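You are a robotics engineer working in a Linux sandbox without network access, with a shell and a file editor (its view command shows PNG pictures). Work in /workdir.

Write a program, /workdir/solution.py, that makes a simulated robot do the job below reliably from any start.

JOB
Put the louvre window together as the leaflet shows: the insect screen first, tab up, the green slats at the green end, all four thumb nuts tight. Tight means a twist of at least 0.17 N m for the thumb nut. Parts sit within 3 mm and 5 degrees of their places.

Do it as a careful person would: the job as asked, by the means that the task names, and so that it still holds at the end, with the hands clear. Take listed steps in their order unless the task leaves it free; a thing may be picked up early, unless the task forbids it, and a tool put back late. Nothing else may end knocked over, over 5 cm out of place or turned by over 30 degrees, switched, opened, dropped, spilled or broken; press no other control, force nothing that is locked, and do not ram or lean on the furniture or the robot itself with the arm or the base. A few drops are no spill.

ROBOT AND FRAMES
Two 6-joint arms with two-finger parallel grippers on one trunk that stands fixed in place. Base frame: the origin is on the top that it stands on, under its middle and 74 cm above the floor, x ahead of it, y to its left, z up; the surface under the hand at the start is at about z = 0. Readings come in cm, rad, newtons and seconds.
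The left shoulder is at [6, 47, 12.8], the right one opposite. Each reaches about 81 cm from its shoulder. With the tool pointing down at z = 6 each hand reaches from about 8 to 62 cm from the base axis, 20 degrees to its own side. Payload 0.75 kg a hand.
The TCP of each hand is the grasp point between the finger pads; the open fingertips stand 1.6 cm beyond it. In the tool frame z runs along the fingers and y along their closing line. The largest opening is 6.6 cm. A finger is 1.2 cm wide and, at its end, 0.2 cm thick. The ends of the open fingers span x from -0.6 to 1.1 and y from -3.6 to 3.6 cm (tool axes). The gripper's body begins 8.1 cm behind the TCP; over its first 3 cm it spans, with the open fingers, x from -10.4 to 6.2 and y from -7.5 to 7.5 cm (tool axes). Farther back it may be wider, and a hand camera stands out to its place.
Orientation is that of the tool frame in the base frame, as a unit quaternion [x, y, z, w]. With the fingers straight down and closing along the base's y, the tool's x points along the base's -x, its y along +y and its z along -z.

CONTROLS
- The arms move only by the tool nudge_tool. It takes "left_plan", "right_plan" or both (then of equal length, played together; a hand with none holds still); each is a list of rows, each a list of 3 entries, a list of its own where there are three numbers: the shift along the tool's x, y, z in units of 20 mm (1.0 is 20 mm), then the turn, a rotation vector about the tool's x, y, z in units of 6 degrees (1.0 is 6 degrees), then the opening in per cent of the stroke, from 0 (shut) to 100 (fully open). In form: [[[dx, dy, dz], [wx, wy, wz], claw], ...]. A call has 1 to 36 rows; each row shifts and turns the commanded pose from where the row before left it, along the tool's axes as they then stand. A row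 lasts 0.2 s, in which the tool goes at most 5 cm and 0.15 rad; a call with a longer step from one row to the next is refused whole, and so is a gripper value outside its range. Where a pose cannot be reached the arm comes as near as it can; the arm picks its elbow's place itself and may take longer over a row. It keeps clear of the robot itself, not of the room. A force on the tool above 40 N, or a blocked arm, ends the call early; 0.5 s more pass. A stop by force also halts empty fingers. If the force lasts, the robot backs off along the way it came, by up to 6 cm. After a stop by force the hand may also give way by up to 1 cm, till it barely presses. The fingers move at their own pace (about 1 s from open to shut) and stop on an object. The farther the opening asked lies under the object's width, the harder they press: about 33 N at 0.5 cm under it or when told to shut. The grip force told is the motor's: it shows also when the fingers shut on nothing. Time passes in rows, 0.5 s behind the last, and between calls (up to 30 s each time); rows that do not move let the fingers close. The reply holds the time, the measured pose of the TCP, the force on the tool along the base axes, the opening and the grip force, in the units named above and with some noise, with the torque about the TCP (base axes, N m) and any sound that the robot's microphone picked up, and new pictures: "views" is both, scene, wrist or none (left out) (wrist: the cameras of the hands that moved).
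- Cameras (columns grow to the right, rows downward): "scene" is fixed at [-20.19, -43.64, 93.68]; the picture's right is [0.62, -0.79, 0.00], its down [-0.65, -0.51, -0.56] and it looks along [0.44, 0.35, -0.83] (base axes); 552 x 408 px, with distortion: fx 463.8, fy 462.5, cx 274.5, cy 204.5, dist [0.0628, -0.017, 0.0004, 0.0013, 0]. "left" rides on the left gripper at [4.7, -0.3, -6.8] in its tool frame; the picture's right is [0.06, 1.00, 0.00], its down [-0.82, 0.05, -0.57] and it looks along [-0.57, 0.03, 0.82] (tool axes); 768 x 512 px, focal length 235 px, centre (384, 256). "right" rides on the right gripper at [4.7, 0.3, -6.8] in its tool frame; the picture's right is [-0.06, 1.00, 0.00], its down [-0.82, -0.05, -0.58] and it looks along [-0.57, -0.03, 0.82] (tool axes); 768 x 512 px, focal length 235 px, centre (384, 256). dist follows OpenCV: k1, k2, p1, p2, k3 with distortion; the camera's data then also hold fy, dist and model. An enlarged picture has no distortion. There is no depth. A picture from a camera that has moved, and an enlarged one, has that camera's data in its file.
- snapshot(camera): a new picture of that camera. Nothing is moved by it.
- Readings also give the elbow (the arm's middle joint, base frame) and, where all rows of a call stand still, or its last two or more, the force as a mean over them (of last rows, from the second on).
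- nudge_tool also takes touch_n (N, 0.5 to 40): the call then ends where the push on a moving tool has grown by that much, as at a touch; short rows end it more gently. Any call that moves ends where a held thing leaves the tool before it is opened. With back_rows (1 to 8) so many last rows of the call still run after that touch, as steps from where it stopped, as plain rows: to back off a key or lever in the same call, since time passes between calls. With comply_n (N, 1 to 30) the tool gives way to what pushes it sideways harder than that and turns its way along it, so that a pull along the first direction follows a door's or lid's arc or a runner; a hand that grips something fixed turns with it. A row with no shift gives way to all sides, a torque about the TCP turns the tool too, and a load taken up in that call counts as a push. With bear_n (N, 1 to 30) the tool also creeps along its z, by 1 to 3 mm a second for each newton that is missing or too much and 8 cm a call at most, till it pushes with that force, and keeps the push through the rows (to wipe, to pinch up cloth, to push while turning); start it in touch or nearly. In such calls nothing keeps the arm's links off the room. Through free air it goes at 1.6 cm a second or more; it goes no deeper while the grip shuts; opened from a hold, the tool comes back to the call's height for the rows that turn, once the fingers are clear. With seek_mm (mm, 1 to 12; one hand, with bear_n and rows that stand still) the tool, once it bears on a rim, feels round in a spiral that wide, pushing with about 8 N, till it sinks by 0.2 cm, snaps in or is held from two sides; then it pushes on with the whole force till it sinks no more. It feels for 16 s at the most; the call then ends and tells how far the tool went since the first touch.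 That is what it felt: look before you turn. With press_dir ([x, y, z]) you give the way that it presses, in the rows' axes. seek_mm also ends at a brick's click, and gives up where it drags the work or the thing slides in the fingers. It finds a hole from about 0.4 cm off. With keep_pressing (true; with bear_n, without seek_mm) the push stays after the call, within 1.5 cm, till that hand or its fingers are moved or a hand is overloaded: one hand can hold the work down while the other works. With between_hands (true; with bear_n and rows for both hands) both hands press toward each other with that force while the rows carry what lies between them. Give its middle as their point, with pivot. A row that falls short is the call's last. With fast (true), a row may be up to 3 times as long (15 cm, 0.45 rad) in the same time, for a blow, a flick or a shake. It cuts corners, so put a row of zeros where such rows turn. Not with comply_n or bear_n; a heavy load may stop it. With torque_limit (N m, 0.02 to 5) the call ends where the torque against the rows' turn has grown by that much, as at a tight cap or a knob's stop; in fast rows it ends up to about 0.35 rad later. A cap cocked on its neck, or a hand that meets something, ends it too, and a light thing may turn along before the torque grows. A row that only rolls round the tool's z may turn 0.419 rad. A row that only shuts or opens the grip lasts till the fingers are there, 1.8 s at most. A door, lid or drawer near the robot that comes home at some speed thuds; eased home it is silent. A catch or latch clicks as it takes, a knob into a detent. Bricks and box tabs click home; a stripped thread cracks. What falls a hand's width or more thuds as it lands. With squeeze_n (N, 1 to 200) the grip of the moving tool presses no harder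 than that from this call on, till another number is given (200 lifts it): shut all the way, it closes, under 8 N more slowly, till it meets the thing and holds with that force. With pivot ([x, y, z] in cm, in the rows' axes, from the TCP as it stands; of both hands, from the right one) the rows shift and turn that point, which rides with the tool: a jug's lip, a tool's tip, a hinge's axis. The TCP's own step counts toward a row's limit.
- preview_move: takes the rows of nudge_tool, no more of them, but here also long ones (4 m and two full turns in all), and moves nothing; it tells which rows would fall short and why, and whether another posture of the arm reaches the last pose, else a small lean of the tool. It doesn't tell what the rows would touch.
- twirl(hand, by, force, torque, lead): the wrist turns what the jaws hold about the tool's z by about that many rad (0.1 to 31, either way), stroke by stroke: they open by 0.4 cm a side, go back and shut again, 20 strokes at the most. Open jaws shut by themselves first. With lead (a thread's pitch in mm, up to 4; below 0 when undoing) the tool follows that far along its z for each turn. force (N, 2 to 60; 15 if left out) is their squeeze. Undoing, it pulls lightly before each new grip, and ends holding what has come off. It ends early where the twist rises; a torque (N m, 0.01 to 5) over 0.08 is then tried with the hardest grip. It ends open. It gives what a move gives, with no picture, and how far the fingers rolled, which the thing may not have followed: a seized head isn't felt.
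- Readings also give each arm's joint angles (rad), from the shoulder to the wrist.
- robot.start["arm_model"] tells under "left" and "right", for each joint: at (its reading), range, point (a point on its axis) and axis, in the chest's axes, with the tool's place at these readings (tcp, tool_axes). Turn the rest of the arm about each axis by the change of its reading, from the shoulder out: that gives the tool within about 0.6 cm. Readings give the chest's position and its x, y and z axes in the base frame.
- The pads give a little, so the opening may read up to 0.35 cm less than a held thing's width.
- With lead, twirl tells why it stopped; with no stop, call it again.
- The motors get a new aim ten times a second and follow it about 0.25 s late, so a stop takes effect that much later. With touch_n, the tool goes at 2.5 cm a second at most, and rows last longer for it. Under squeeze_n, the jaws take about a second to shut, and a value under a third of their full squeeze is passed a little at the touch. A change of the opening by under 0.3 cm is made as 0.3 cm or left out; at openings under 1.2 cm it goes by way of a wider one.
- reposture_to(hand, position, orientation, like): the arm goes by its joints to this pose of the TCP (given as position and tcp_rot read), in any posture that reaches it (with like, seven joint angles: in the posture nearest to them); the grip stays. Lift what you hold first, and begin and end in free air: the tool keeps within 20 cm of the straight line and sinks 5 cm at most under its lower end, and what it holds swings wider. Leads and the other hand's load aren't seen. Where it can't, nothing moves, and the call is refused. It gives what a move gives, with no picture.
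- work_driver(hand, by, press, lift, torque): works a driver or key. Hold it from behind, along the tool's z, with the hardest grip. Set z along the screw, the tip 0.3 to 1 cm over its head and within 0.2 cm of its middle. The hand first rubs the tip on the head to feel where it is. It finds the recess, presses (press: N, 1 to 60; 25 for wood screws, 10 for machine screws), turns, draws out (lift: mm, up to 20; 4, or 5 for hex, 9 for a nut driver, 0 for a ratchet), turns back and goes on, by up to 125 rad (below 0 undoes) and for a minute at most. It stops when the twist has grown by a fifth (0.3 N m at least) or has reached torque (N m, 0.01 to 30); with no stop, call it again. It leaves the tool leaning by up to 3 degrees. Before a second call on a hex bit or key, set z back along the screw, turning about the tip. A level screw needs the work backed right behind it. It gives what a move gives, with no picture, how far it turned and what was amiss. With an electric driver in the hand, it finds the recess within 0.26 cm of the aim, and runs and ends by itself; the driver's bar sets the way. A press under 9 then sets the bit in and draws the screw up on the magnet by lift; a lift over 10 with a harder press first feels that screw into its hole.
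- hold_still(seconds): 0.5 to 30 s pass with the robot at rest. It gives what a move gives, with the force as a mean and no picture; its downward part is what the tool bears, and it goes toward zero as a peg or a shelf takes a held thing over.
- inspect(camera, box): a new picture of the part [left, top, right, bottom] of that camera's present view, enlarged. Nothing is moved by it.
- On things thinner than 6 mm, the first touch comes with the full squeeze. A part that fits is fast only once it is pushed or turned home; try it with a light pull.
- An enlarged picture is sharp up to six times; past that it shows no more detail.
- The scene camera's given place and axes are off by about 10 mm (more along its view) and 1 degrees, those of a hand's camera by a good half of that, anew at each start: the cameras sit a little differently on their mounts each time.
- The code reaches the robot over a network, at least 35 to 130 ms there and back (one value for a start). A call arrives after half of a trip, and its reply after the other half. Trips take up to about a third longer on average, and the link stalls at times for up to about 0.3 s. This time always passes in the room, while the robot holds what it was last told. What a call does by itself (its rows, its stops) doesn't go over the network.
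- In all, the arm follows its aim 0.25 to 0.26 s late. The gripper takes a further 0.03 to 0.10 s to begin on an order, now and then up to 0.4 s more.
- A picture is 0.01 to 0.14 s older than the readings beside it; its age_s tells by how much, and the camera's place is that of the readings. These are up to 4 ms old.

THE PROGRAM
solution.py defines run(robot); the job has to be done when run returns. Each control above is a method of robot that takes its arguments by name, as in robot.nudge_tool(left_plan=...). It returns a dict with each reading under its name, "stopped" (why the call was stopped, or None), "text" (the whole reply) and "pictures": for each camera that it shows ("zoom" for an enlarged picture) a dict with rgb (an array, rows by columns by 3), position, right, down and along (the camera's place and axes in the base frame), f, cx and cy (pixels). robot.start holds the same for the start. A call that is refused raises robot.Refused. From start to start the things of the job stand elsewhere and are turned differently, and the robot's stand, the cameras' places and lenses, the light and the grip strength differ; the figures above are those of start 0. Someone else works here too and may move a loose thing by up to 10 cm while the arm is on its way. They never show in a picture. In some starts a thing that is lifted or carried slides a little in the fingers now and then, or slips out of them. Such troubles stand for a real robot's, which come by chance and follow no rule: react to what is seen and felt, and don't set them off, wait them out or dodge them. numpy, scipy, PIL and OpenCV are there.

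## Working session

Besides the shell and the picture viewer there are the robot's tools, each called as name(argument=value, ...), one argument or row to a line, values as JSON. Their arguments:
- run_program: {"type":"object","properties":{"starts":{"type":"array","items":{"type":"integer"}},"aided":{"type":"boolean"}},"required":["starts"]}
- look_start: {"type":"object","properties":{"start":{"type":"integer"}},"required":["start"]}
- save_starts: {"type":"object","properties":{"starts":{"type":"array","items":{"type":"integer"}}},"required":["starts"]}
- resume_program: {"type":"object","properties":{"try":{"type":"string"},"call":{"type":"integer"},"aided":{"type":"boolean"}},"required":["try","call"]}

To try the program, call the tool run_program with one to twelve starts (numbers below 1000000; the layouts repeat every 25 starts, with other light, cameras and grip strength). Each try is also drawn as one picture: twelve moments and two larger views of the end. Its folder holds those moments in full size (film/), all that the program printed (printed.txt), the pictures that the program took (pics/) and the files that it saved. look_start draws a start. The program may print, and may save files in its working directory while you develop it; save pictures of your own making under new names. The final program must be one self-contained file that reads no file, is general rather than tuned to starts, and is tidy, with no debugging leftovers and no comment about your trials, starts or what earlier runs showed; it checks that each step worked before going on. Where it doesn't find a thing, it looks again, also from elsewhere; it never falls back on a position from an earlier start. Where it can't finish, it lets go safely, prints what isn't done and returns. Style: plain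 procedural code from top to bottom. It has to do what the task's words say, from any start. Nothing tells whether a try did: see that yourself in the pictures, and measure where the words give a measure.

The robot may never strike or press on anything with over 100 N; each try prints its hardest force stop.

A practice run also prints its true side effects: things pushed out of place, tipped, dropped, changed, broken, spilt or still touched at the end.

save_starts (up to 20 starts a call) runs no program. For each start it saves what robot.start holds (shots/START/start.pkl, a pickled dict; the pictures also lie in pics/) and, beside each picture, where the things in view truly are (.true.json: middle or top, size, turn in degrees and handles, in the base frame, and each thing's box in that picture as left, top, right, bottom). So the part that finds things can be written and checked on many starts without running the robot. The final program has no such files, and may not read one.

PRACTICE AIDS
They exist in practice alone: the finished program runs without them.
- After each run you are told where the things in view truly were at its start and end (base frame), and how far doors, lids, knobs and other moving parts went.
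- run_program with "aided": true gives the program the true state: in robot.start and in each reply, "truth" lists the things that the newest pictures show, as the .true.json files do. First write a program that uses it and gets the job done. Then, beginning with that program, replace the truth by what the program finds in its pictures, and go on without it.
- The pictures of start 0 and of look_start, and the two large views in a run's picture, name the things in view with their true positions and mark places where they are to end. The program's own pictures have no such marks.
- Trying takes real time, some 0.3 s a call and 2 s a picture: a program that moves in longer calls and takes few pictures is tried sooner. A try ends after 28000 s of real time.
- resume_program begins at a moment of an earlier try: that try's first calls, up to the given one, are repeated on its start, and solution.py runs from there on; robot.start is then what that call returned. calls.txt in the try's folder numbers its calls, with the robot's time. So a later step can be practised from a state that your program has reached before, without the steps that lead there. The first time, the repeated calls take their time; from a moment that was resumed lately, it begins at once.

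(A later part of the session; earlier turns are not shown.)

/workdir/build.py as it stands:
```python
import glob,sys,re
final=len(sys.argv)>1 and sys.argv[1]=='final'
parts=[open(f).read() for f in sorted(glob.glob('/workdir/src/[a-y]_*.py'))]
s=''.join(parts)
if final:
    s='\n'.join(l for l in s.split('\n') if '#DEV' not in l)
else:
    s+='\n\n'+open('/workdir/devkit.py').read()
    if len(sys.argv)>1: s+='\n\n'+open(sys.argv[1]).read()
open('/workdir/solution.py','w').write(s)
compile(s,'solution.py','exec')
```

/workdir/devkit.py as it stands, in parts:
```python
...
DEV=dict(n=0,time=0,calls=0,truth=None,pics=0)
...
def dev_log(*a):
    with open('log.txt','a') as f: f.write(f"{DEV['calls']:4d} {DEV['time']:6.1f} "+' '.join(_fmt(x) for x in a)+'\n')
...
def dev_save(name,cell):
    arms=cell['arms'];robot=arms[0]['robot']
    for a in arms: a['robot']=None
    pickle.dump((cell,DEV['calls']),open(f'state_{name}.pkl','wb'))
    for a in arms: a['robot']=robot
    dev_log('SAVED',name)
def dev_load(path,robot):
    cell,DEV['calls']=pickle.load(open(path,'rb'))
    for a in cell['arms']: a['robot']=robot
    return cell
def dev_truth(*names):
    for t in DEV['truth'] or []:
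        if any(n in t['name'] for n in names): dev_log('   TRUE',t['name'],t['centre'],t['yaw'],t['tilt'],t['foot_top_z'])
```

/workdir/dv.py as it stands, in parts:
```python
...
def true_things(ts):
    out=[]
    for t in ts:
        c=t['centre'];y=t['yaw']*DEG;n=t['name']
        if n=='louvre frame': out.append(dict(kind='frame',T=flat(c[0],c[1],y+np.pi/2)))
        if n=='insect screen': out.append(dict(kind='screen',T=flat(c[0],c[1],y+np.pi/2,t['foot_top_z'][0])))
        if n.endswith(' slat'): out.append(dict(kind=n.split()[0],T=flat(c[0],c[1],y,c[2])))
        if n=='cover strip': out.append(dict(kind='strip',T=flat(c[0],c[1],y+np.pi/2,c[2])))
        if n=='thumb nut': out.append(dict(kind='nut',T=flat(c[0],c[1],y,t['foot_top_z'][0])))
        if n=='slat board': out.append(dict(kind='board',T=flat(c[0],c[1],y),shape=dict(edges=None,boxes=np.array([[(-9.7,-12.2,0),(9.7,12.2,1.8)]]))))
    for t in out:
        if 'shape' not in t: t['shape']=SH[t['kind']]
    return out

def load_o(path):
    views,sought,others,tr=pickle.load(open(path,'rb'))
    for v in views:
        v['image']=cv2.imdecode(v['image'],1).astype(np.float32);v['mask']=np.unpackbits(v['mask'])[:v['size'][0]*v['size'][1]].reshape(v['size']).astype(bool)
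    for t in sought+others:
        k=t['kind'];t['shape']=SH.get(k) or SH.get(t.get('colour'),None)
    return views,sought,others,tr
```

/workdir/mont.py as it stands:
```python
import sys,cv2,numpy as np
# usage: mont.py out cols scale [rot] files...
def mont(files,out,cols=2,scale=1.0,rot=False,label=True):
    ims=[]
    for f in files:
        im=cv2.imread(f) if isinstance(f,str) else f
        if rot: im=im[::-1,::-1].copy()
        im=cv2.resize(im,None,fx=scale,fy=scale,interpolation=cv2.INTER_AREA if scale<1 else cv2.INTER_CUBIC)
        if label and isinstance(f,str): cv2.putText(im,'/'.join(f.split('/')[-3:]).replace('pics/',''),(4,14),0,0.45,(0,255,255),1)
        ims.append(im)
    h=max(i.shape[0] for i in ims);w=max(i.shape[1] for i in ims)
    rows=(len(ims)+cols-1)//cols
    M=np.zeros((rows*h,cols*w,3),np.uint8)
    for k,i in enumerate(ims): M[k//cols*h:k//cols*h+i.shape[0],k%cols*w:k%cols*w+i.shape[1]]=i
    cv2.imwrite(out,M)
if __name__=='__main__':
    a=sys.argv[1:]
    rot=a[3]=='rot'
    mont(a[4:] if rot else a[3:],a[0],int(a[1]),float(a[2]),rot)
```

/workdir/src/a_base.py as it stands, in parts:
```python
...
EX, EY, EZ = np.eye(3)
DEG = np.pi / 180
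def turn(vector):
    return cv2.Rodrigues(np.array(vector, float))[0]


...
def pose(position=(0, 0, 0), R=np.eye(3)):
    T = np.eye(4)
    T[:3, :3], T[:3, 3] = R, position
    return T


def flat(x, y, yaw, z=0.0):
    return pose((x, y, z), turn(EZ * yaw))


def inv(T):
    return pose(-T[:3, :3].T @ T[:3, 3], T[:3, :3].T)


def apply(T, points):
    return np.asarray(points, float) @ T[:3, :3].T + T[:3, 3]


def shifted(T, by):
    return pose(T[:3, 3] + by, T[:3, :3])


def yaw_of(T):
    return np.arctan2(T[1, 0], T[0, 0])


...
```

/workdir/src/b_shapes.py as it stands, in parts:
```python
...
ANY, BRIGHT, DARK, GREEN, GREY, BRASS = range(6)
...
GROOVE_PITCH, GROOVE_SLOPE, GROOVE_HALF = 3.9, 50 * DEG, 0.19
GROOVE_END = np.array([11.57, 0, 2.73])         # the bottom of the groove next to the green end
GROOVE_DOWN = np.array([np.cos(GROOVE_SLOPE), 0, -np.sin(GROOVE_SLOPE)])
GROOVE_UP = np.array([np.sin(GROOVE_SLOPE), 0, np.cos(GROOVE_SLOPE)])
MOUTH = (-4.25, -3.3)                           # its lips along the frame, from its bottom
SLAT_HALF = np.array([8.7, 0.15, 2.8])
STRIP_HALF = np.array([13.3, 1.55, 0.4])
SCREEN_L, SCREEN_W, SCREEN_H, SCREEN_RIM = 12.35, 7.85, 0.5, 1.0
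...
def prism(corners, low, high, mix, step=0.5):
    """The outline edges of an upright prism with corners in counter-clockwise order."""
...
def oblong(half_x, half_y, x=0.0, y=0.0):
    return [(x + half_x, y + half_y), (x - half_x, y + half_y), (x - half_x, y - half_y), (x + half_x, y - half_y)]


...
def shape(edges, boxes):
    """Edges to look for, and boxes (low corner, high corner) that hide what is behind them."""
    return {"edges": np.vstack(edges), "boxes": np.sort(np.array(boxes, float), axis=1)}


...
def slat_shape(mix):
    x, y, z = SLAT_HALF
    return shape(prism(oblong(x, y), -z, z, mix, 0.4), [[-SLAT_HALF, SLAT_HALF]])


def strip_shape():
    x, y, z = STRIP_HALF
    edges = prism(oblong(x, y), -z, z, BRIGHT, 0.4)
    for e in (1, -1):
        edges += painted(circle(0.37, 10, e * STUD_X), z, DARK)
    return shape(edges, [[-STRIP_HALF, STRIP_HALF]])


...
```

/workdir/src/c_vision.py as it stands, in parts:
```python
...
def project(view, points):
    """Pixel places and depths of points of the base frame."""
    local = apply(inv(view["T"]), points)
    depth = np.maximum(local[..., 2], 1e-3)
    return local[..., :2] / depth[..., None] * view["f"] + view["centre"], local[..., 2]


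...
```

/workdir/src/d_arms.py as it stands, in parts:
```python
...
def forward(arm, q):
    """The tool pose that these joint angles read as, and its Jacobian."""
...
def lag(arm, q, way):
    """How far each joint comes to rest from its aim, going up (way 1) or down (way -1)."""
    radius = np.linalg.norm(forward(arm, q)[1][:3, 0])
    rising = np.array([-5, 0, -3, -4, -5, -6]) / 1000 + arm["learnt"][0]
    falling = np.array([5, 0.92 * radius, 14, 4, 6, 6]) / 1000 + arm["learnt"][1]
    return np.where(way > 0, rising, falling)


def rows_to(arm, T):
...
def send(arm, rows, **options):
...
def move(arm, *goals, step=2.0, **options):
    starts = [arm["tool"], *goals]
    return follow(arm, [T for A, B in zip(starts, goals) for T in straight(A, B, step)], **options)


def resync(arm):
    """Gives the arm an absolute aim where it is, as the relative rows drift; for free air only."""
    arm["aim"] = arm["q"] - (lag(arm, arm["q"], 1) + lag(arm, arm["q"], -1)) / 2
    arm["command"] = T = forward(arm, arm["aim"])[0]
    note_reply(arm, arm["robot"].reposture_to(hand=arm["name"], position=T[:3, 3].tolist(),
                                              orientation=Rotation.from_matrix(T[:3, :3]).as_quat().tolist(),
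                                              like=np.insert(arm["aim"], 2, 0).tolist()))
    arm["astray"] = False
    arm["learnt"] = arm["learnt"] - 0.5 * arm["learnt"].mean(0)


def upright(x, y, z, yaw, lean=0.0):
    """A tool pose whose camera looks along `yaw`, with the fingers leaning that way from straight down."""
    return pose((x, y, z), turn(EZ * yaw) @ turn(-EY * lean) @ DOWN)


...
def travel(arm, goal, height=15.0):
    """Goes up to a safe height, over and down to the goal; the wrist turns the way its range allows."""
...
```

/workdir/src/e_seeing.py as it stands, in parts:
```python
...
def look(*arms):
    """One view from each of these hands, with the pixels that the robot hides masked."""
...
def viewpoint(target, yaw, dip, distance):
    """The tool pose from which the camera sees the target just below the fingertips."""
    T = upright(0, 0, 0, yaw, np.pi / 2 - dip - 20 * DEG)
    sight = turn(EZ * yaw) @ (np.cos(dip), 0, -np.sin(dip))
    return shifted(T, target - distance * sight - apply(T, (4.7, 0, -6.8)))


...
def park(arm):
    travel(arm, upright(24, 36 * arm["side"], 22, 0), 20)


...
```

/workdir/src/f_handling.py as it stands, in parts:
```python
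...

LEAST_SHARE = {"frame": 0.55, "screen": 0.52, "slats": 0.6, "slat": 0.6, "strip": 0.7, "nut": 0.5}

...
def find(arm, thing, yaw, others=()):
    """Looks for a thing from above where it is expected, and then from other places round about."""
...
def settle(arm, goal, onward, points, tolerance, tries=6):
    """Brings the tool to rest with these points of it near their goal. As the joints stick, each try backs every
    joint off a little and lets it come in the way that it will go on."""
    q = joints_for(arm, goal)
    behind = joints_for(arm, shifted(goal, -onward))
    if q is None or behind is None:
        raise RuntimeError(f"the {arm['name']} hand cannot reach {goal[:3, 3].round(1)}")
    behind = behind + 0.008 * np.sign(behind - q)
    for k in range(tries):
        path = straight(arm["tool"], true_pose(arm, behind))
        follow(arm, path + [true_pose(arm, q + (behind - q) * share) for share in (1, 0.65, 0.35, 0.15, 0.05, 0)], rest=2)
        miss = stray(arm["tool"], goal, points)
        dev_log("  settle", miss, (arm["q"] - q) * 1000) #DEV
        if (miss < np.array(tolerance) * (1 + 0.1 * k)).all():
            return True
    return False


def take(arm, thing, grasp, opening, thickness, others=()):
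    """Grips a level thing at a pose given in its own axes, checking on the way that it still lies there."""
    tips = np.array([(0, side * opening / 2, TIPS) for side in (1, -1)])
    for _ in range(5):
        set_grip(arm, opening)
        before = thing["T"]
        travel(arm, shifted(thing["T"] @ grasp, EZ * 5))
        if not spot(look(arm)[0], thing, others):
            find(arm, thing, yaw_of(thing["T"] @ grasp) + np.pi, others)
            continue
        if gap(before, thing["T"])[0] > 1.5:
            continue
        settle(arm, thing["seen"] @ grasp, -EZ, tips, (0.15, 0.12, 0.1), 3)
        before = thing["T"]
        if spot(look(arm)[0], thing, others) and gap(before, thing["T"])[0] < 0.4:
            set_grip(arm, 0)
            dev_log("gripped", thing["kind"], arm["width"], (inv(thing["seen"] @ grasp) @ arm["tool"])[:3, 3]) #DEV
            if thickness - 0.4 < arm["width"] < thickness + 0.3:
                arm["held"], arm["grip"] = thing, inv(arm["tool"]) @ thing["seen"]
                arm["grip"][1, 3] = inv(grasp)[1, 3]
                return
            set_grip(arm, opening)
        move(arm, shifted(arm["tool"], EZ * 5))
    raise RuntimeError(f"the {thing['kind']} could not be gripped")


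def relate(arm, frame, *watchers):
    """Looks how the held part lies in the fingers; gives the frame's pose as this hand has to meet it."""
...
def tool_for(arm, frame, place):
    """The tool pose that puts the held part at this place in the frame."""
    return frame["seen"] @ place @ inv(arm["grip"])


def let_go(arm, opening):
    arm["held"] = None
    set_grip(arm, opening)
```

resume_program(
  try="014_start0",
  call=28,
  aided=true,
)

```text
start 0: the program ran to its end; ended at 177 s after 42 calls; force stops 0; side effects: none; picture: runs/017_start0/film.png
truly, at the start (base frame, cm): louvre frame middle [33.8, -4.6, 4.4], turned -90.0 degrees; insect screen middle [32.8, -26.6, 1.0], turned -87.0 degrees; white slat middle [19.1, 20.6, 3.3], turned -93.0 degrees; white slat middle [27.5, 20.2, 3.3], turned -93.0 degrees; white slat middle [31.7, 20.0, 3.3], turned -93.0 degrees; white slat middle [40.1, 19.6, 3.3], turned -93.0 degrees; green slat middle [23.3, 20.4, 3.3], turned -93.0 degrees; green slat middle [35.9, 19.8, 3.3], turned -93.0 degrees; cover strip middle [33.5, -40.0, 1.6], turned -96.0 degrees; cover strip middle [32.9, -46.2, 1.6], turned -96.0 degrees; thumb nut middle [11.8, 23.3, 0.8], turned -134.0 degrees; thumb nut middle [38.9, 38.7, 0.8], turned -74.0 degrees; thumb nut middle [33.8, 36.3, 0.8], turned -80.0 degrees; thumb nut middle [50.6, 24.6, 0.8], turned -155.0 degrees; slat board middle [29.6, 20.1, 0.9], turned -93.0 degrees; leaflet middle [62.9, -14.0, 13.3], turned -93.0 degrees
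truly, at the end (base frame, cm): louvre frame middle [24.4, -9.4, 4.4], turned -176.0 degrees; insect screen middle [24.6, -9.5, 1.5], turned -176.0 degrees; white slat middle [19.1, 20.6, 3.3], turned -93.0 degrees; white slat middle [27.5, 20.2, 3.3], turned -93.0 degrees; white slat middle [31.7, 20.0, 3.3], turned -93.0 degrees; white slat middle [40.1, 19.6, 3.3], turned -93.0 degrees; green slat middle [23.3, 20.4, 3.3], turned -93.0 degrees; green slat middle [35.9, 19.8, 3.3], turned -93.0 degrees; cover strip middle [33.5, -40.0, 1.6], turned -96.0 degrees; cover strip middle [32.9, -46.2, 1.6], turned -96.0 degrees; thumb nut middle [11.8, 23.3, 0.8], turned -134.0 degrees; thumb nut middle [38.9, 38.7, 0.8], turned -74.0 degrees; thumb nut middle [33.8, 36.3, 0.8], turned -80.0 degrees; thumb nut middle [50.6, 24.6, 0.8], turned -155.0 degrees; corroded impeller middle [26.0, 48.0, 1.2], turned -70.0 degrees; slat board middle [29.6, 20.1, 0.9], turned -93.0 degrees
04] [-0.67 -0.01 0.45]
  40  122.4    TRUE insect screen (33.40 -4.50 11.50) -90.00 0 (10.40 12.60)
  41  125.4   settle [0.05 0.06 0.24] [-0.90 1.67 4.61 -1.24 -5.80 -0.07]
  42  126.2 relate ((0.73 312) (0.69 189)) part in frame [0.06 -0.04 7.49] [-0.08 -0.02 -0.15] grip [-0.06 0.00 2.26] frame [33.44 -4.33 -0.01] [-0.80 -0.01 0.61]
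  42  126.2    TRUE insect screen (33.80 -4.60 8.50) -90.00 1 (7.40 9.60)
  44  128.5 relate ((0.74 341) (0.69 140)) part in frame [0.09 -0.15 6.44] [-0.77 0.28 -0.09] grip [-0.06 -0.00 2.26] frame [33.46 -4.32 -0.03] [-0.51 0.05 0.44]
  44  128.5    TRUE insect screen (33.80 -4.70 7.40) -90.00 1 (6.30 8.60)
  46  131.1 relate ((0.73 358) (0.69 137)) part in frame [-0.06 0.01 5.20] [0.01 0.36 0.20] grip [-0.06 -0.00 2.26] frame [33.49 -4.33 -0.03] [-0.48 -0.11 0.36]
  46  131.1    TRUE insect screen (33.70 -4.60 6.20) -90.00 0 (5.20 7.20)
  48  133.7 relate ((0.70 409) (0.78 128)) part in frame [-0.10 0.11 3.92] [0.42 -0.61 0.19] grip [-0.16 -0.02 1.95] frame [33.51 -4.41 0.01] [-0.43 0.08 0.20]
  48  133.7    TRUE insect screen (33.60 -4.70 4.60) -90.00 1 (3.50 5.80)
  50  136.4 relate ((0.65 426) (0.58 111)) part in frame [-0.15 -0.16 1.60] [0.11 1.36 -0.34] grip [-0.08 0.01 2.27] frame [33.59 -4.33 -0.03] [-0.43 -0.26 0.38]
  50  136.4    TRUE insect screen (33.70 -4.80 2.60) -90.00 1 (1.40 3.80)
  52  139.0 relate ((0.66 415) (0.76 105)) part in frame [-0.05 -0.05 0.47] [0.09 0.34 -0.16] grip [-0.09 0.02 2.26] frame [33.63 -4.26 -0.06] [-0.35 -0.24 0.61]
  52  139.0    TRUE insect screen (33.80 -4.60 1.40) -90.00 0 (0.50 2.40)
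  55  144.8 SAVED screen
  59  155.9 spot frame 0.81 270 [33.29 -4.42 0.00] 0.04
  61  159.2 width 2.99
  63  163.3    TRUE louvre frame (27.20 -13.40 4.40) -93.00 0 (0.00 8.80)
  63  163.3    TRUE insect screen (27.30 -13.30 1.50) -93.00 0 (0.50 2.40)
  63  163.3 width 2.99 (5.40 7.00 -1.60)
  65  169.8    TRUE louvre frame (25.80 -11.50 4.40) -166.00 0 (0.00 8.80)
  65  169.8    TRUE insect screen (25.90 -11.60 1.50) -166.00 0 (0.50 2.40)
  65  169.8 width 3.28 (-0.40 -1.90 -4.40)
  67  172.4    TRUE louvre frame (24.40 -9.40 4.40) -176.00 0 (0.00 8.80)
  67  172.4    TRUE insect screen (24.60 -9.50 1.50) -176.00 0 (0.50 2.40)
  67  172.4 width 3.06 (1.00 -6.80 -1.00)
  70  176.7 spot frame 0.84 313 [24.09 -8.98 0.00] -85.45
  70  176.7    TRUE louvre frame (24.40 -9.40 4.40) -176.00 0 (0.00 8.80)
  70  176.7    TRUE insect screen (24.60 -9.50 1.50) -176.00 0 (0.50 2.40)
  70  176.7 SAVED turned
```

```bash
cd /workdir/runs/017_start0/o; python3 /workdir/mont.py /workdir/v/m.png 1 0.85 0042*.jpg 0052*.jpg; head -8 ../log.txt
```

```text
  31  101.3 spot screen 0.78 178 [32.62 -26.15 0.00] 3.14
  34  106.9 spot screen 0.87 142 [32.74 -26.27 0.00] 3.48
  35  110.1   settle [0.02 0.09 0.03] [-3.94 -1.85 3.66 4.06 -8.85 -9.31]
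  36  110.9 spot screen 0.84 93 [32.78 -26.28 0.00] 3.45
  37  112.7 gripped screen 0.50 [0.06 0.01 0.23]
  40  122.4 relate ((0.75 271) (0.75 176)) part in frame [-0.31 -0.06 10.44] [0.25 0.61 -0.07] grip [-0.06 -0.00 2.26] frame [33.44 -4.29 0.04] [-0.67 -0.01 0.45]
  40  122.4    TRUE insect screen (33.40 -4.50 11.50) -90.00 0 (10.40 12.60)
  41  125.4   settle [0.05 0.06 0.24] [-0.90 1.67 4.61 -1.24 -5.80 -0.07]
```

View /workdir/v/m.png

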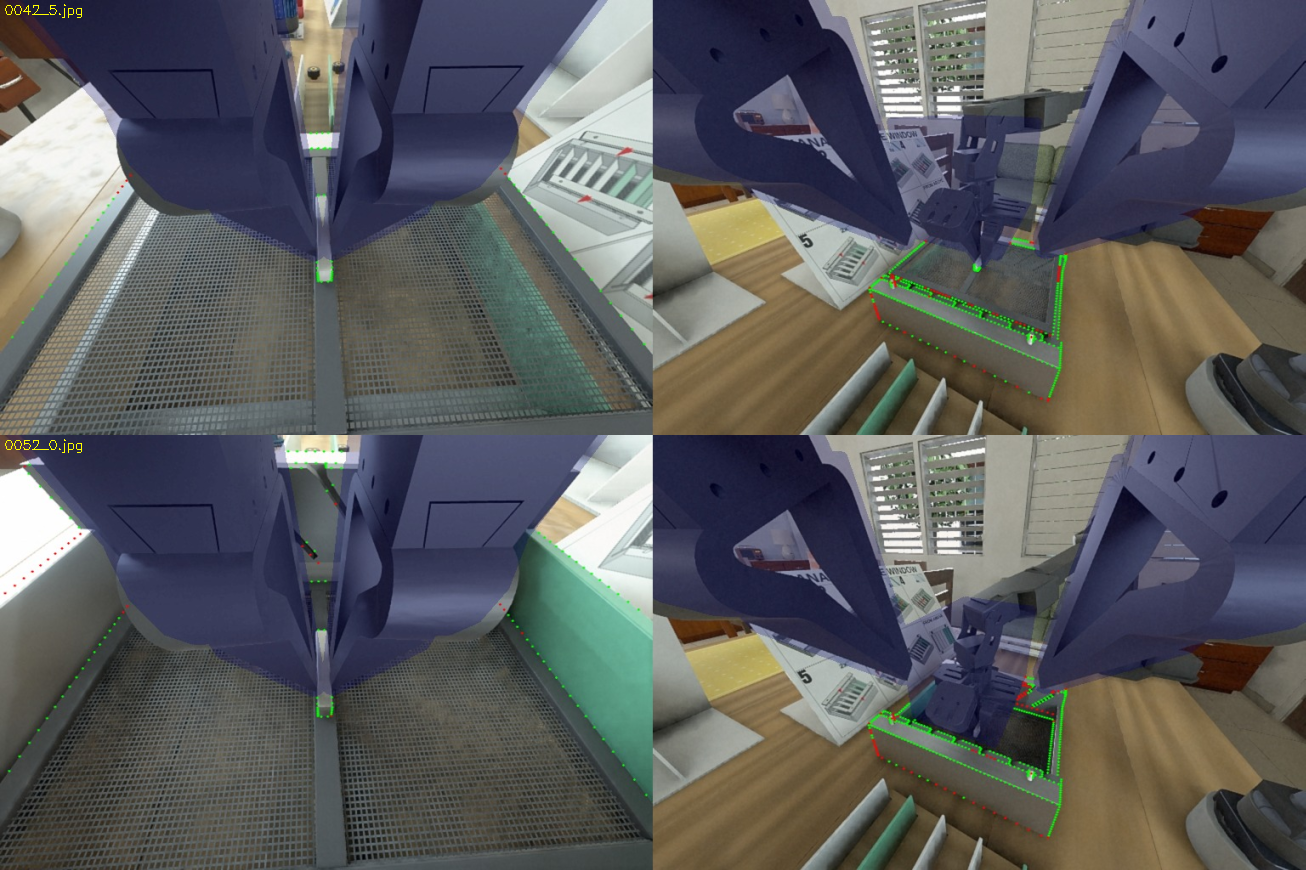

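```bash
cd /workdir/runs/017_start0; grep -E "^--- (35|36|37|38) " replies.txt | cut -c1-420; cd /workdir; python3 - <<'EOF'
from dv import *
for f in sorted(glob.glob('runs/017_start0/o/003*.pkl')):
    v,s,o,tr=load_o(f)
    print(f,v[0]['tool'][:3,3],'cam fit - cam read', twist if 0 else '', (inv(v[0]['tool'])@v[0]['T'])[:3,3])
EOF
```

```text
--- 35 right time: 110.1 | right_position: [32.81, -26.58, 2.28] | right_tcp_rot: [0.731, -0.682, -0.006, 0.001] | right_ft_force: [0.5, 0.5, 2.6] | right_mean force: [0.34, 1.0, 2.11] | right_torque: [-0.13, 0.09, 0.01] | right_width: 3.49 | right_gripper_force: 0.1 | right_joint angles: [0.644, 0.164, 0.0, 2.101, 0.014, 0.881, -1.005] | right_elbow: [14.61, -40.51, 41.39] | right joints allow a turn about the tool'
--- 36 right time: 110.9 | right_position: [32.8, -26.59, 2.26] | right_tcp_rot: [0.731, -0.682, -0.006, 0.001] | right_ft_force: [0.0, 0.5, 1.9] | right_mean force: [0.17, 0.48, 2.07] | right_torque: [-0.05, 0.08, 0.01] | right_width: 3.49 | right_gripper_force: 0.0 | right_joint angles: [0.644, 0.164, 0.0, 2.101, 0.014, 0.881, -1.005] | right_elbow: [14.61, -40.51, 41.39] | right joints allow a turn about the tool'
--- 37 right time: 112.7 | right_position: [32.78, -26.61, 2.09] | right_tcp_rot: [0.731, -0.682, -0.006, 0.004] | right_ft_force: [-1.3, -0.9, 4.1] | right_mean force: [-0.8, -0.23, 2.52] | right_torque: [0.07, -0.08, 0.04] | right_width: 0.5 | right_gripper_force: 33.1 | right_joint angles: [0.644, 0.168, 0.0, 2.101, 0.014, 0.881, -1.005] | right_elbow: [14.7, -40.52, 41.41] | right joints allow a turn about the to
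--- 38 right time: 117.6 | right_position: [33.45, -4.56, 12.74] | right_tcp_rot: [0.714, -0.7, -0.006, 0.008] | right_ft_force: [1.3, 0.0, 1.3] | right_torque: [-0.08, 0.11, -0.02] | right_width: 0.5 | right_gripper_force: 33.6 | right_joint angles: [0.991, 0.555, 0.0, 1.096, 0.014, 1.501, -0.602] | right_elbow: [17.4, -29.51, 35.1] | right joints allow a turn about the tool's z of: [3.665, -2.443]
runs/017_start0/o/0031_1.pkl [ 33.43 -33.68  21.25] cam fit - cam read  [ 4.74  0.11 -7.32]
runs/017_start0/o/0034_2.pkl [ 32.59 -26.14   7.56] cam fit - cam read  [ 4.72  0.14 -7.38]
runs/017_start0/o/0036_3.pkl [ 32.8  -26.33   2.44] cam fit - cam read  [ 4.74  0.12 -7.36]
```

```bash
cd /workdir && python3 - <<'EOF'
s=open('src/d_arms.py').read()
s=s.replace('''def resync(arm):
    """Gives the arm an absolute aim where it is, as the relative rows drift; for free air only."""
    arm["aim"] = arm["q"] - (lag(arm, arm["q"], 1) + lag(arm, arm["q"], -1)) / 2
    arm["command"] = T = forward(arm, arm["aim"])[0]
''','''def idle_aim(arm):
    """The aim that pulls no joint either way."""
    return arm["q"] - (lag(arm, arm["q"], 1) + lag(arm, arm["q"], -1)) / 2


def relax(arm):
    arm["aim"] = idle_aim(arm)
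    return send(arm, rows_to(arm, forward(arm, arm["aim"])[0]))


def resync(arm):
    """Gives the arm an absolute aim where it is, as the relative rows drift; for free air only."""
    arm["aim"] = idle_aim(arm)
    arm["command"] = T = forward(arm, arm["aim"])[0]
''')
open('src/d_arms.py','w').write(s)
s=open('src/f_handling.py').read()
s=s.replace('''        if (miss < np.array(tolerance) * (1 + 0.1 * k)).all():
            return True
    return False
''','''        if (miss < np.array(tolerance) * (1 + 0.1 * k)).all():
            break
    relax(arm)
''')
s=s.replace('''                arm["held"], arm["grip"] = thing, inv(arm["tool"]) @ thing["seen"]
                arm["grip"][1, 3] = inv(grasp)[1, 3]
                return
''','''                return shifted(inv(arm["tool"]) @ thing["seen"], EY * (inv(grasp) - inv(arm["tool"]) @ thing["seen"])[1, 3])
''')
s=s.replace('"slats": 0.6','"rack": 0.55')
open('src/f_handling.py','w').write(s)
s=open('src/b_shapes.py').read()
s=s.replace('''def strip_shape():''','''def rack_shape(slats):
    """The board with these slats standing in it."""
    x, y, z = SLAT_HALF
    edges, boxes = [], [[(-BOARD_HALF[0], -BOARD_HALF[1], 0), (*BOARD_HALF, BOARD_H)]]
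    for slat in slats:
        _, across, middle = slat["slot"][:3, 3]
        edges += prism(oblong(x, y, 0, across), BOARD_H, middle + z, slat["mix"], 0.6)
        boxes.append([(-x, across - y, BOARD_H), (x, across + y, middle + z)])
    return shape(edges, boxes)


def strip_shape():''')
s=s.replace('''STRIP_HALF =''','''BOARD_HALF, BOARD_H, SLOT_PITCH, SLOT_FOOT = (9.7, 12.2), 1.8, 4.2, 0.5
STRIP_HALF =''',1)
open('src/b_shapes.py','w').write(s)
EOF
cat > src/g_steps.py <<'EOF'


# ---------------------------------------------------------------- the slats

def greenness(view, T):
    """How green the faces of a slat at this pose look."""
    points = apply(T, [(x, 0, 2.3) for x in np.linspace(-7.5, 7.5, 30)])
    pixels = np.clip(project(view, points)[0], 0, np.array(view["mask"].shape[::-1]) - 1).astype(int)
    colours = view["image"][pixels[:, 1], pixels[:, 0]][~view["mask"][pixels[:, 1], pixels[:, 0]]]
    return np.median((colours[:, 1] - colours[:, 0]) / (colours.mean(1) + 10)) if len(colours) else -1.0


def groove(k, out=0.0):
    """The pose in the frame of a slat in the k-th groove from the green end, drawn out by so much."""
    middle = GROOVE_END - k * GROOVE_PITCH * EX - (SLAT_HALF[2] + out) * GROOVE_DOWN
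    return pose(middle, np.column_stack([EY, -GROOVE_UP, -GROOVE_DOWN]))
EOF
cat > x3.py <<'EOF'
def run(robot):
    cell=dev_load('/workdir/runs/017_start0/state_turned.pkl',robot)
    left,right=cell['arms'];frame=cell['frame']
    try:
        resync(right);park(right)
        slats=[dict(kind='slat',mix=ANY,slot=pose((0,(k-2.5)*SLOT_PITCH,SLOT_FOOT+SLAT_HALF[2]))) for k in range(6)]
        rack=dict(kind='rack',T=flat(31,19,-90*DEG),shape=rack_shape(slats))
        arm=left
        find(arm,rack,-45*DEG,[frame])
        view=look(arm)[0]
        g=[greenness(view,rack['seen']@s['slot']) for s in slats];dev_log('green',g)
        slats=[slats[i] for i in np.argsort(g)[::-1]]
        for k,s in enumerate(slats):
            s['mix']=GREEN if k<2 else BRIGHT;s['shape']=slat_shape(s['mix']);s['place']=groove(k);s['colour']='green' if k<2 else 'white'
        cell.update(rack=rack,slats=slats)
        for k in range(2):
            slat=slats[k];rack['shape']=rack_shape(slats[k:])
            grip=take(arm,rack,slat['slot']@upright(-2.3,0,2.6,0),2.4,0.3,[frame])
            arm['held'],arm['grip']=slat,grip@slat['slot']
            move(arm,shifted(arm['tool'],EZ*2.5),step=0.5,free=False)
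            frame['seen']=frame['T']
            travel(arm,tool_for(arm,frame,groove(k,9)),17)
            mouth=apply(frame['T'],groove(k,5.8)[:3,3]+EZ*2)
            travel(right,viewpoint(mouth,yaw_of(frame['T'])+np.pi+20*DEG,50*DEG,24),18)
            ends=apply(arm['grip'],[(e*8.7,0,-2.8) for e in (1,-1)])
            relate(arm,frame,right)
            onward=frame['seen'][:3,:3]@GROOVE_DOWN
            dev_save(f'slat{k}',cell)
            settle(arm,tool_for(arm,frame,groove(k,6.6)),onward,ends,(0.06,0.12,0.3))
            relate(arm,frame,right)
            for out in (4.8,2.5,-0.3):
                move(arm,tool_for(arm,frame,groove(k,out)),step=0.5,free=False)
                relate(arm,frame,right);dev_log('force',DEV['reply']['left_ft_force'])
            dev_truth('green','frame')
            relax(arm)
            let_go(arm,1.5)
            move(arm,shifted(arm['tool'],-onward*5))
            frame['parts'].append(slat)
            resync(arm)
            look(right);dev_truth('green','frame')
    finally:
        print(open('log.txt').read())
EOF
python3 build.py x3.py; tail -3 runs/017_start0/calls.txt
```

```text
68 174.2 s nudge_tool
69 175.9 s nudge_tool
70 176.7 s nudge_tool
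```

resume_program(
  try="017_start0",
  call=70,
  aided=true,
)

```text
start 0: the program ran to its end; ended at 295 s after 60 calls; force stops 0; side effects: none; picture: runs/018_start0/film.png
truly, at the start (base frame, cm): louvre frame middle [33.8, -4.6, 4.4], turned -90.0 degrees; insect screen middle [32.8, -26.6, 1.0], turned -87.0 degrees; white slat middle [19.1, 20.6, 3.3], turned -93.0 degrees; white slat middle [27.5, 20.2, 3.3], turned -93.0 degrees; white slat middle [31.7, 20.0, 3.3], turned -93.0 degrees; white slat middle [40.1, 19.6, 3.3], turned -93.0 degrees; green slat middle [23.3, 20.4, 3.3], turned -93.0 degrees; green slat middle [35.9, 19.8, 3.3], turned -93.0 degrees; cover strip middle [33.5, -40.0, 1.6], turned -96.0 degrees; cover strip middle [32.9, -46.2, 1.6], turned -96.0 degrees; thumb nut middle [11.8, 23.3, 0.8], turned -134.0 degrees; thumb nut middle [38.9, 38.7, 0.8], turned -74.0 degrees; thumb nut middle [33.8, 36.3, 0.8], turned -80.0 degrees; thumb nut middle [50.6, 24.6, 0.8], turned -155.0 degrees; slat board middle [29.6, 20.1, 0.9], turned -93.0 degrees; leaflet middle [62.9, -14.0, 13.3], turned -93.0 degrees
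truly, at the end (base frame, cm): louvre frame middle [24.4, -9.4, 4.4], turned -176.0 degrees; insect screen middle [24.6, -9.5, 1.5], turned -176.0 degrees; white slat middle [19.1, 20.6, 3.3], turned -93.0 degrees; white slat middle [27.5, 20.2, 3.3], turned -93.0 degrees; white slat middle [31.7, 20.0, 3.3], turned -93.0 degrees; white slat middle [40.1, 19.6, 3.3], turned -93.0 degrees; green slat middle [24.8, -15.2, 4.8], turned 4.0 degrees; green slat middle [25.3, -19.4, 7.4], turned 5.0 degrees; cover strip middle [33.5, -40.0, 1.6], turned -96.0 degrees; cover strip middle [32.9, -46.2, 1.6], turned -96.0 degrees; thumb nut middle [11.8, 23.3, 0.8], turned -134.0 degrees; thumb nut middle [50.6, 24.6, 0.8], turned -155.0 degrees; slat board middle [29.6, 20.1, 0.9], turned -93.0 degrees; strip rest middle [33.2, -43.1, 0.6], turned -96.0 degrees; leaflet middle [62.9, -14.0, 13.3], turned -93.0 degrees
 96  234.7 force (-2.10 7.10 10.10)
  98  238.7 relate ((0.63 397) (0.85 162)) part in frame [10.80 0.34 9.24] [0.11 -6.13 0.74] grip [-2.28 -0.09 2.71] frame [24.04 -9.21 0.10] [-0.09 0.41 -85.46]
  98  238.7 force (-1.50 11.40 16.00)
  98  238.7    TRUE louvre frame (24.40 -9.40 4.40) -176.00 0 (0.00 8.80)
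  98  238.7    TRUE green slat (23.30 20.40 3.30) -93.00 0 (0.50 6.10)
  98  238.7    TRUE green slat (25.50 -20.10 9.20) 5.00 46 (7.20 11.30)
 103  244.3    TRUE louvre frame (24.40 -9.40 4.40) -176.00 0 (0.00 8.80)
 103  244.3    TRUE green slat (23.30 20.40 3.30) -93.00 0 (0.50 6.10)
 103  244.3    TRUE green slat (25.30 -19.40 7.40) 5.00 90 (7.20 7.50)
 106  252.6 spot rack 0.75 243 [28.76 20.19 0.00] -91.96
 107  255.8   settle [0.01 0.00 0.04] [1.86 -2.92 2.24 -3.30 -2.80 7.66]
 109  257.4 spot rack 0.62 195 [28.77 20.17 0.00] -92.08
 110  259.0 gripped rack 0.22 [0.01 -0.02 -0.04]
 114  270.3 relate ((0.55 650) (0.84 135)) part in frame [-0.30 -0.04 11.49] [-0.59 1.17 0.25] grip [-2.31 0.01 2.58] frame [24.08 -9.25 -0.01] [-0.27 -0.15 -85.41]
 114  270.3 SAVED slat1
 115  273.3   settle [0.07 0.30 0.16] [2.14 2.57 1.81 -7.44 1.27 0.23]
 116  276.0   settle [0.10 0.11 0.04] [0.87 -0.23 1.64 1.09 1.75 -2.45]
 117  278.6   settle [0.06 0.08 0.09] [-0.95 1.55 -1.33 6.29 4.33 -7.46]
 119  280.2 relate ((0.55 578) (0.84 146)) part in frame [1.64 -0.15 9.93] [-0.27 -0.07 -0.42] grip [-2.31 0.01 2.55] frame [24.11 -9.22 0.01] [-0.15 -0.01 -85.36]
 121  283.0 relate ((0.54 557) (0.83 145)) part in frame [2.82 0.11 8.53] [-0.03 -0.27 0.08] grip [-2.31 0.01 2.55] frame [24.13 -9.25 0.02] [-0.17 -0.06 -85.31]
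 121  283.0 force (-1.10 4.70 -0.70)
 123  286.0 relate ((0.55 556) (0.60 138)) part in frame [4.40 0.03 6.67] [0.10 -0.35 0.15] grip [-2.32 0.01 2.57] frame [24.11 -9.23 0.04] [-0.09 0.12 -85.32]
 123  286.0 force (-1.40 4.50 -0.70)
 125  289.3 relate ((0.56 523) (0.88 75)) part in frame [5.95 0.01 4.89] [-0.04 0.07 -0.03] grip [-2.31 0.01 2.58] frame [24.09 -9.25 0.03] [-0.13 0.07 -85.39]
 125  289.3 force (-2.50 14.20 3.70)
 125  289.3    TRUE louvre frame (24.40 -9.40 4.40) -176.00 0 (0.00 8.80)
 125  289.3    TRUE green slat (24.80 -15.30 4.90) 4.00 40 (2.60 7.10)
 125  289.3    TRUE green slat (25.30 -19.40 7.40) 5.00 90 (7.20 7.50)
 130  294.7    TRUE louvre frame (24.40 -9.40 4.40) -176.00 0 (0.00 8.80)
 130  294.7    TRUE green slat (24.80 -15.20 4.80) 4.00 40 (2.60 7.10)
 130  294.7    TRUE green slat (25.30 -19.40 7.40) 5.00 90 (7.20 7.50)
```

```bash
cd /workdir/runs/018_start0; head -20 log.txt; ls o/*.jpg; cd o;  python3 /workdir/mont.py /workdir/v/m.png 1 0.95 0092*.jpg 0119*.jpg
```

```text
  74  186.4 spot rack 0.85 407 [28.89 20.33 0.00] -92.01
  75  187.9 green (0.04 0.48 0.07 0.06 0.58 0.09)
  78  194.0 spot rack 0.71 270 [28.79 20.24 0.00] -91.94
  79  197.2   settle [0.06 0.16 0.18] [2.39 4.59 -0.19 2.98 2.29 1.88]
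  80  199.8   settle [0.01 0.04 0.10] [0.55 -6.51 6.17 -2.11 -9.48 2.73]
  82  201.5 spot rack 0.62 191 [28.76 20.25 0.00] -92.08
  83  203.3 gripped rack 0.22 [0.03 0.02 -0.14]
  87  218.6 relate ((0.62 581) (0.86 136)) part in frame [3.54 -0.19 11.03] [-0.75 1.65 -0.04] grip [-2.33 0.01 2.67] frame [24.14 -9.26 0.02] [-0.22 -0.34 -85.36]
  87  218.6 SAVED slat0
  88  221.6   settle [0.09 0.36 0.27] [-2.45 6.00 -0.81 2.83 2.65 -0.09]
  89  224.4   settle [0.05 0.22 0.07] [0.21 0.64 1.45 -6.60 1.83 8.79]
  90  227.0   settle [0.07 0.14 0.06] [-1.44 3.59 -6.52 -1.41 8.37 7.18]
  92  228.6 relate ((0.64 510) (0.82 146)) part in frame [5.59 0.07 9.92] [-0.30 0.29 0.25] grip [-2.32 0.01 2.69] frame [24.12 -9.23 -0.00] [-0.30 -0.37 -85.24]
  94  231.5 relate ((0.64 492) (0.81 150)) part in frame [6.74 0.18 9.35] [0.44 -0.56 -2.11] grip [-2.29 -0.03 2.69] frame [24.11 -9.22 0.11] [-0.11 0.09 -85.29]
  94  231.5 force (-1.50 10.70 5.20)
  96  234.7 relate ((0.65 400) (0.84 156)) part in frame [8.79 0.26 9.29] [0.10 -5.32 0.34] grip [-2.28 -0.06 2.72] frame [24.08 -9.18 0.06] [-0.07 0.41 -85.44]
  96  234.7 force (-2.10 7.10 10.10)
  98  238.7 relate ((0.63 397) (0.85 162)) part in frame [10.80 0.34 9.24] [0.11 -6.13 0.74] grip [-2.28 -0.09 2.71] frame [24.04 -9.21 0.10] [-0.09 0.41 -85.46]
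  98  238.7 force (-1.50 11.40 16.00)
  98  238.7    TRUE louvre frame (24.40 -9.40 4.40) -176.00 0 (0.00 8.80)
o/0074_1.jpg
o/0078_2.jpg
o/0082_3.jpg
o/0087_4.jpg
o/0092_5.jpg
o/0094_6.jpg
o/0096_7.jpg
o/0098_8.jpg
o/0106_9.jpg
o/0109_0.jpg
o/0114_1.jpg
o/0119_2.jpg
o/0121_3.jpg
o/0123_4.jpg
o/0125_5.jpg
```

View /workdir/v/m.png

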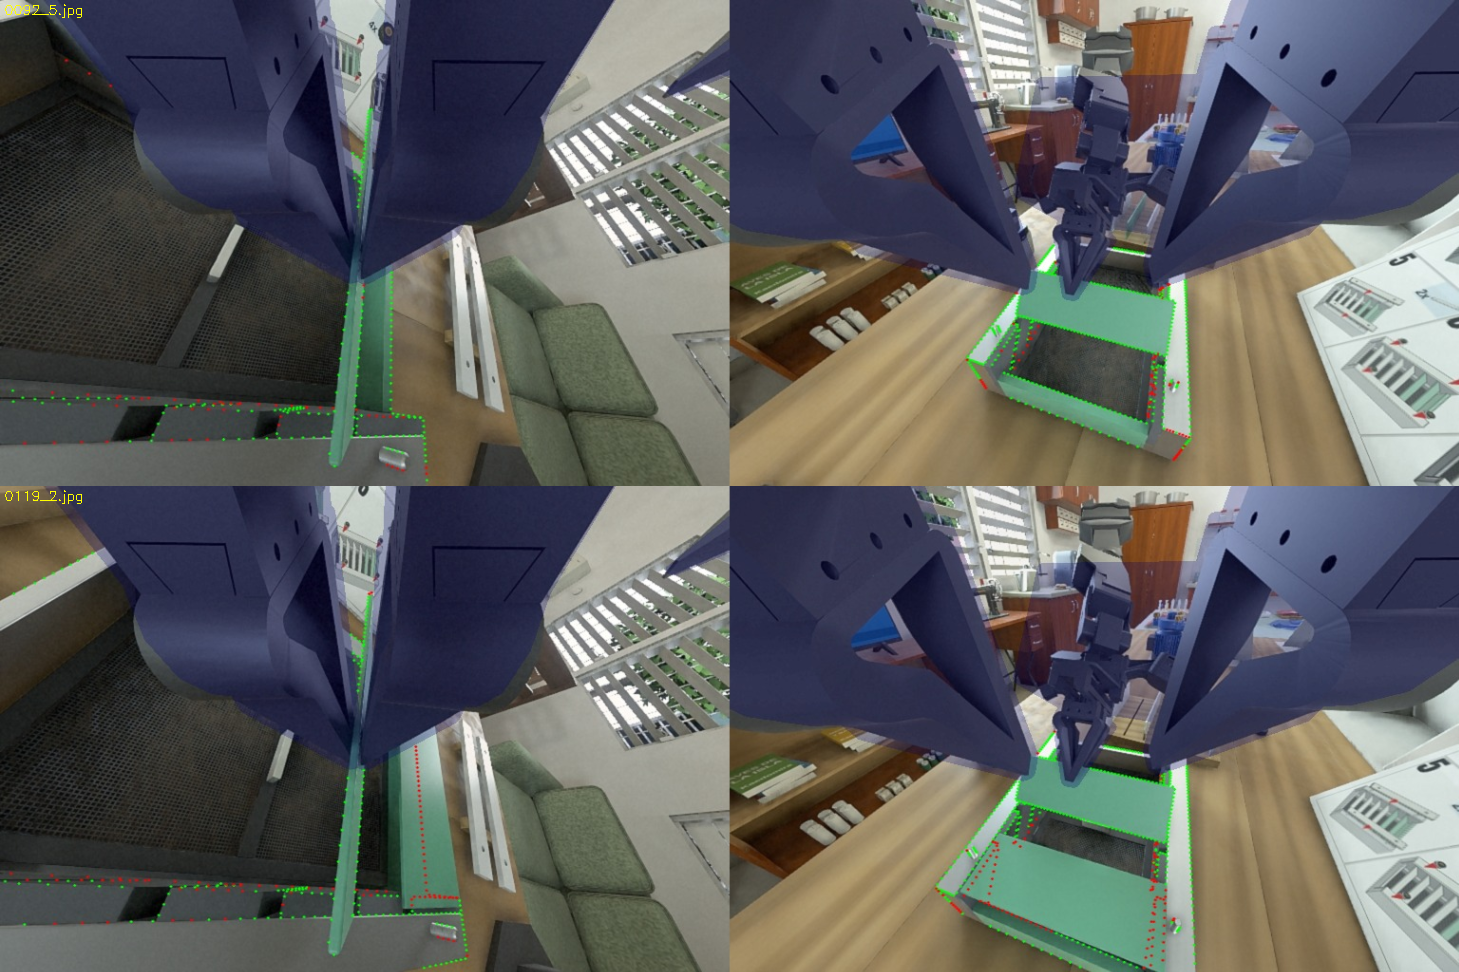

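```bash
cd /workdir && python3 - <<'EOF'
s=open('src/b_shapes.py').read()
s=s.replace('''    return shape(prism(oblong(x, y), -z, z, mix, 0.4), [[-SLAT_HALF, SLAT_HALF]])''','''    return shape(prism(oblong(x, y), 0, z, mix, 0.4), [[(-x, -y, 0), SLAT]])''')
s=s.replace('''    x, y, z = SLAT_HALF
    edges, boxes = [], [[''','''    x, y, z = SLAT
    edges, boxes = [], [[''')
s=s.replace("x, y, z = SLAT_HALF","x, y, z = SLAT")
s=s.replace("SLAT_HALF = np.array([8.7, 0.15, 2.8])","SLAT = (8.7, 0.15, 5.6)                         # half length, half thickness, height")
s=s.replace("STRIP_HALF = np.array([13.3, 1.55, 0.4])","STRIP, STRIP_REST = (13.3, 1.55, 0.8), 1.2")
s=s.replace("_, across, middle = slat","_, across, foot = slat").replace("middle + z","foot + z")
s=s.replace('''    x, y, z = STRIP_HALF
    edges = prism(oblong(x, y), -z, z, BRIGHT, 0.4)''','''    x, y, z = STRIP
    edges = prism(oblong(x, y), 0, z, BRIGHT, 0.4)''').replace("[[-STRIP_HALF, STRIP_HALF]]","[[(-x, -y, 0), STRIP]]")
open('src/b_shapes.py','w').write(s)
s=open('src/g_steps.py').read()
s=s.replace("(x, 0, 2.3)","(x, 0, SLAT[2] - 0.5)").replace("middle = GROOVE_END - k * GROOVE_PITCH * EX - (SLAT_HALF[2] + out) * GROOVE_DOWN","foot = GROOVE_END - k * GROOVE_PITCH * EX - out * GROOVE_DOWN").replace("pose(middle,","pose(foot,")
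open('src/g_steps.py','w').write(s)
s=open('dv.py').read()
s=s.replace("T=flat(c[0],c[1],y,c[2])","T=flat(c[0],c[1],y,c[2]-2.8)").replace("T=flat(c[0],c[1],y+np.pi/2,c[2])","T=flat(c[0],c[1],y+np.pi/2,c[2]-.4)")
open('dv.py','w').write(s)
s=open('src/f_handling.py').read()
s+='''

def sunk(arm, frame, place, corners):
    """How far each of these points of the held part lies below where it would be at this place."""
    return -apply(inv(frame["seen"] @ place) @ arm["held"]["T"], corners)[:, 2]


def enter(arm, frame, watcher, flush, across, corners, bias=(0, 0, 0)):
    """Works the held part into an opening that it barely fits, from the place where it is flush with its rim:
    one end dips in, is drawn against its wall, and then the other end follows."""
    def stage(near, far, aside):
        tilt = np.cross(EZ, across) * (far - near) / np.ptp(corners @ across)
        return tool_for(arm, frame, flush @ pose(across * aside - EZ * (near + far) / 2 + bias, turn(tilt)))

    onward = -(frame["seen"] @ flush)[:3, 2]
    for _ in range(5):
        settle(arm, stage(-0.6, -1.8, 0.3), onward, apply(arm["grip"], corners), (0.15, 0.15, 0.35), 4)
        move(arm, stage(0.8, -0.5, 0.3), stage(0.8, -0.5, -0.35), stage(1.1, 1.1, -0.25), step=0.5, free=False)
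        relate(arm, frame, watcher)
        dev_log("entered", sunk(arm, frame, flush, corners), DEV["reply"][arm["name"] + "_ft_force"]) #DEV
        if sunk(arm, frame, flush, corners).min() > 0.45:
            return
        move(arm, shifted(arm["tool"], -1.8 * onward), step=0.5, free=False)
        relate(arm, frame, watcher)
    raise RuntimeError(f"the {arm['held']['kind']} does not go into the frame")
'''
open('src/f_handling.py','w').write(s)
EOF
cat > x3.py <<'EOF'
def run(robot):
    cell=dev_load('/workdir/runs/017_start0/state_turned.pkl',robot)
    left,right=cell['arms'];frame=cell['frame']
    try:
        resync(right);park(right)
        slats=[dict(kind='slat',mix=ANY,slot=pose((0,(k-2.5)*SLOT_PITCH,SLOT_FOOT))) for k in range(6)]
        rack=dict(kind='rack',T=flat(31,19,-90*DEG),shape=rack_shape(slats))
        arm=left
        find(arm,rack,-45*DEG,[frame])
        view=look(arm)[0]
        g=[greenness(view,rack['seen']@s['slot']) for s in slats];dev_log('green',g)
        slats=[slats[i] for i in np.argsort(g)[::-1]]
        for k,s in enumerate(slats):
            s['mix']=GREEN if k<2 else BRIGHT;s['shape']=slat_shape(s['mix']);s['place']=groove(k);s['colour']='green' if k<2 else 'white'
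        cell.update(rack=rack,slats=slats)
        corners=np.array([(e*8.7,0,0) for e in (1,-1)])
        for k in range(6):
            slat=slats[k];rack['shape']=rack_shape(slats[k:])
            grip=take(arm,rack,slat['slot']@upright(-2.3,0,5.4,0),2.4,0.3,[frame])
            arm['held'],arm['grip']=slat,grip@slat['slot']
            move(arm,shifted(arm['tool'],EZ*2.5),step=0.5,free=False)
            frame['seen']=frame['T']
            travel(arm,tool_for(arm,frame,groove(k,9)),17)
            mouth=apply(frame['T'],groove(k,8.6)[:3,3]+EZ*2)
            travel(right,viewpoint(mouth,yaw_of(frame['T'])+np.pi+20*DEG,50*DEG,24),18)
            relate(arm,frame,right)
            onward=frame['seen'][:3,:3]@GROOVE_DOWN
            enter(arm,frame,right,groove(k,5.83),EX,corners,(0,0.12,0))
            move(arm,tool_for(arm,frame,groove(k,0.05)),step=0.7,free=False)
            relate(arm,frame,right);dev_log('force',DEV['reply']['left_ft_force'])
            relax(arm)
            let_go(arm,1.5)
            move(arm,shifted(arm['tool'],-onward*5))
            frame['parts'].append(slat)
            resync(arm)
        park(left)
        look(right);dev_truth('slat','frame')
        dev_save('slats',cell)
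    finally:
        print(''.join(l for l in open('log.txt') if any(w in l for w in ('entered','force','TRUE','STOP'))))
EOF
python3 build.py x3.py
```

```text
(no output)
```

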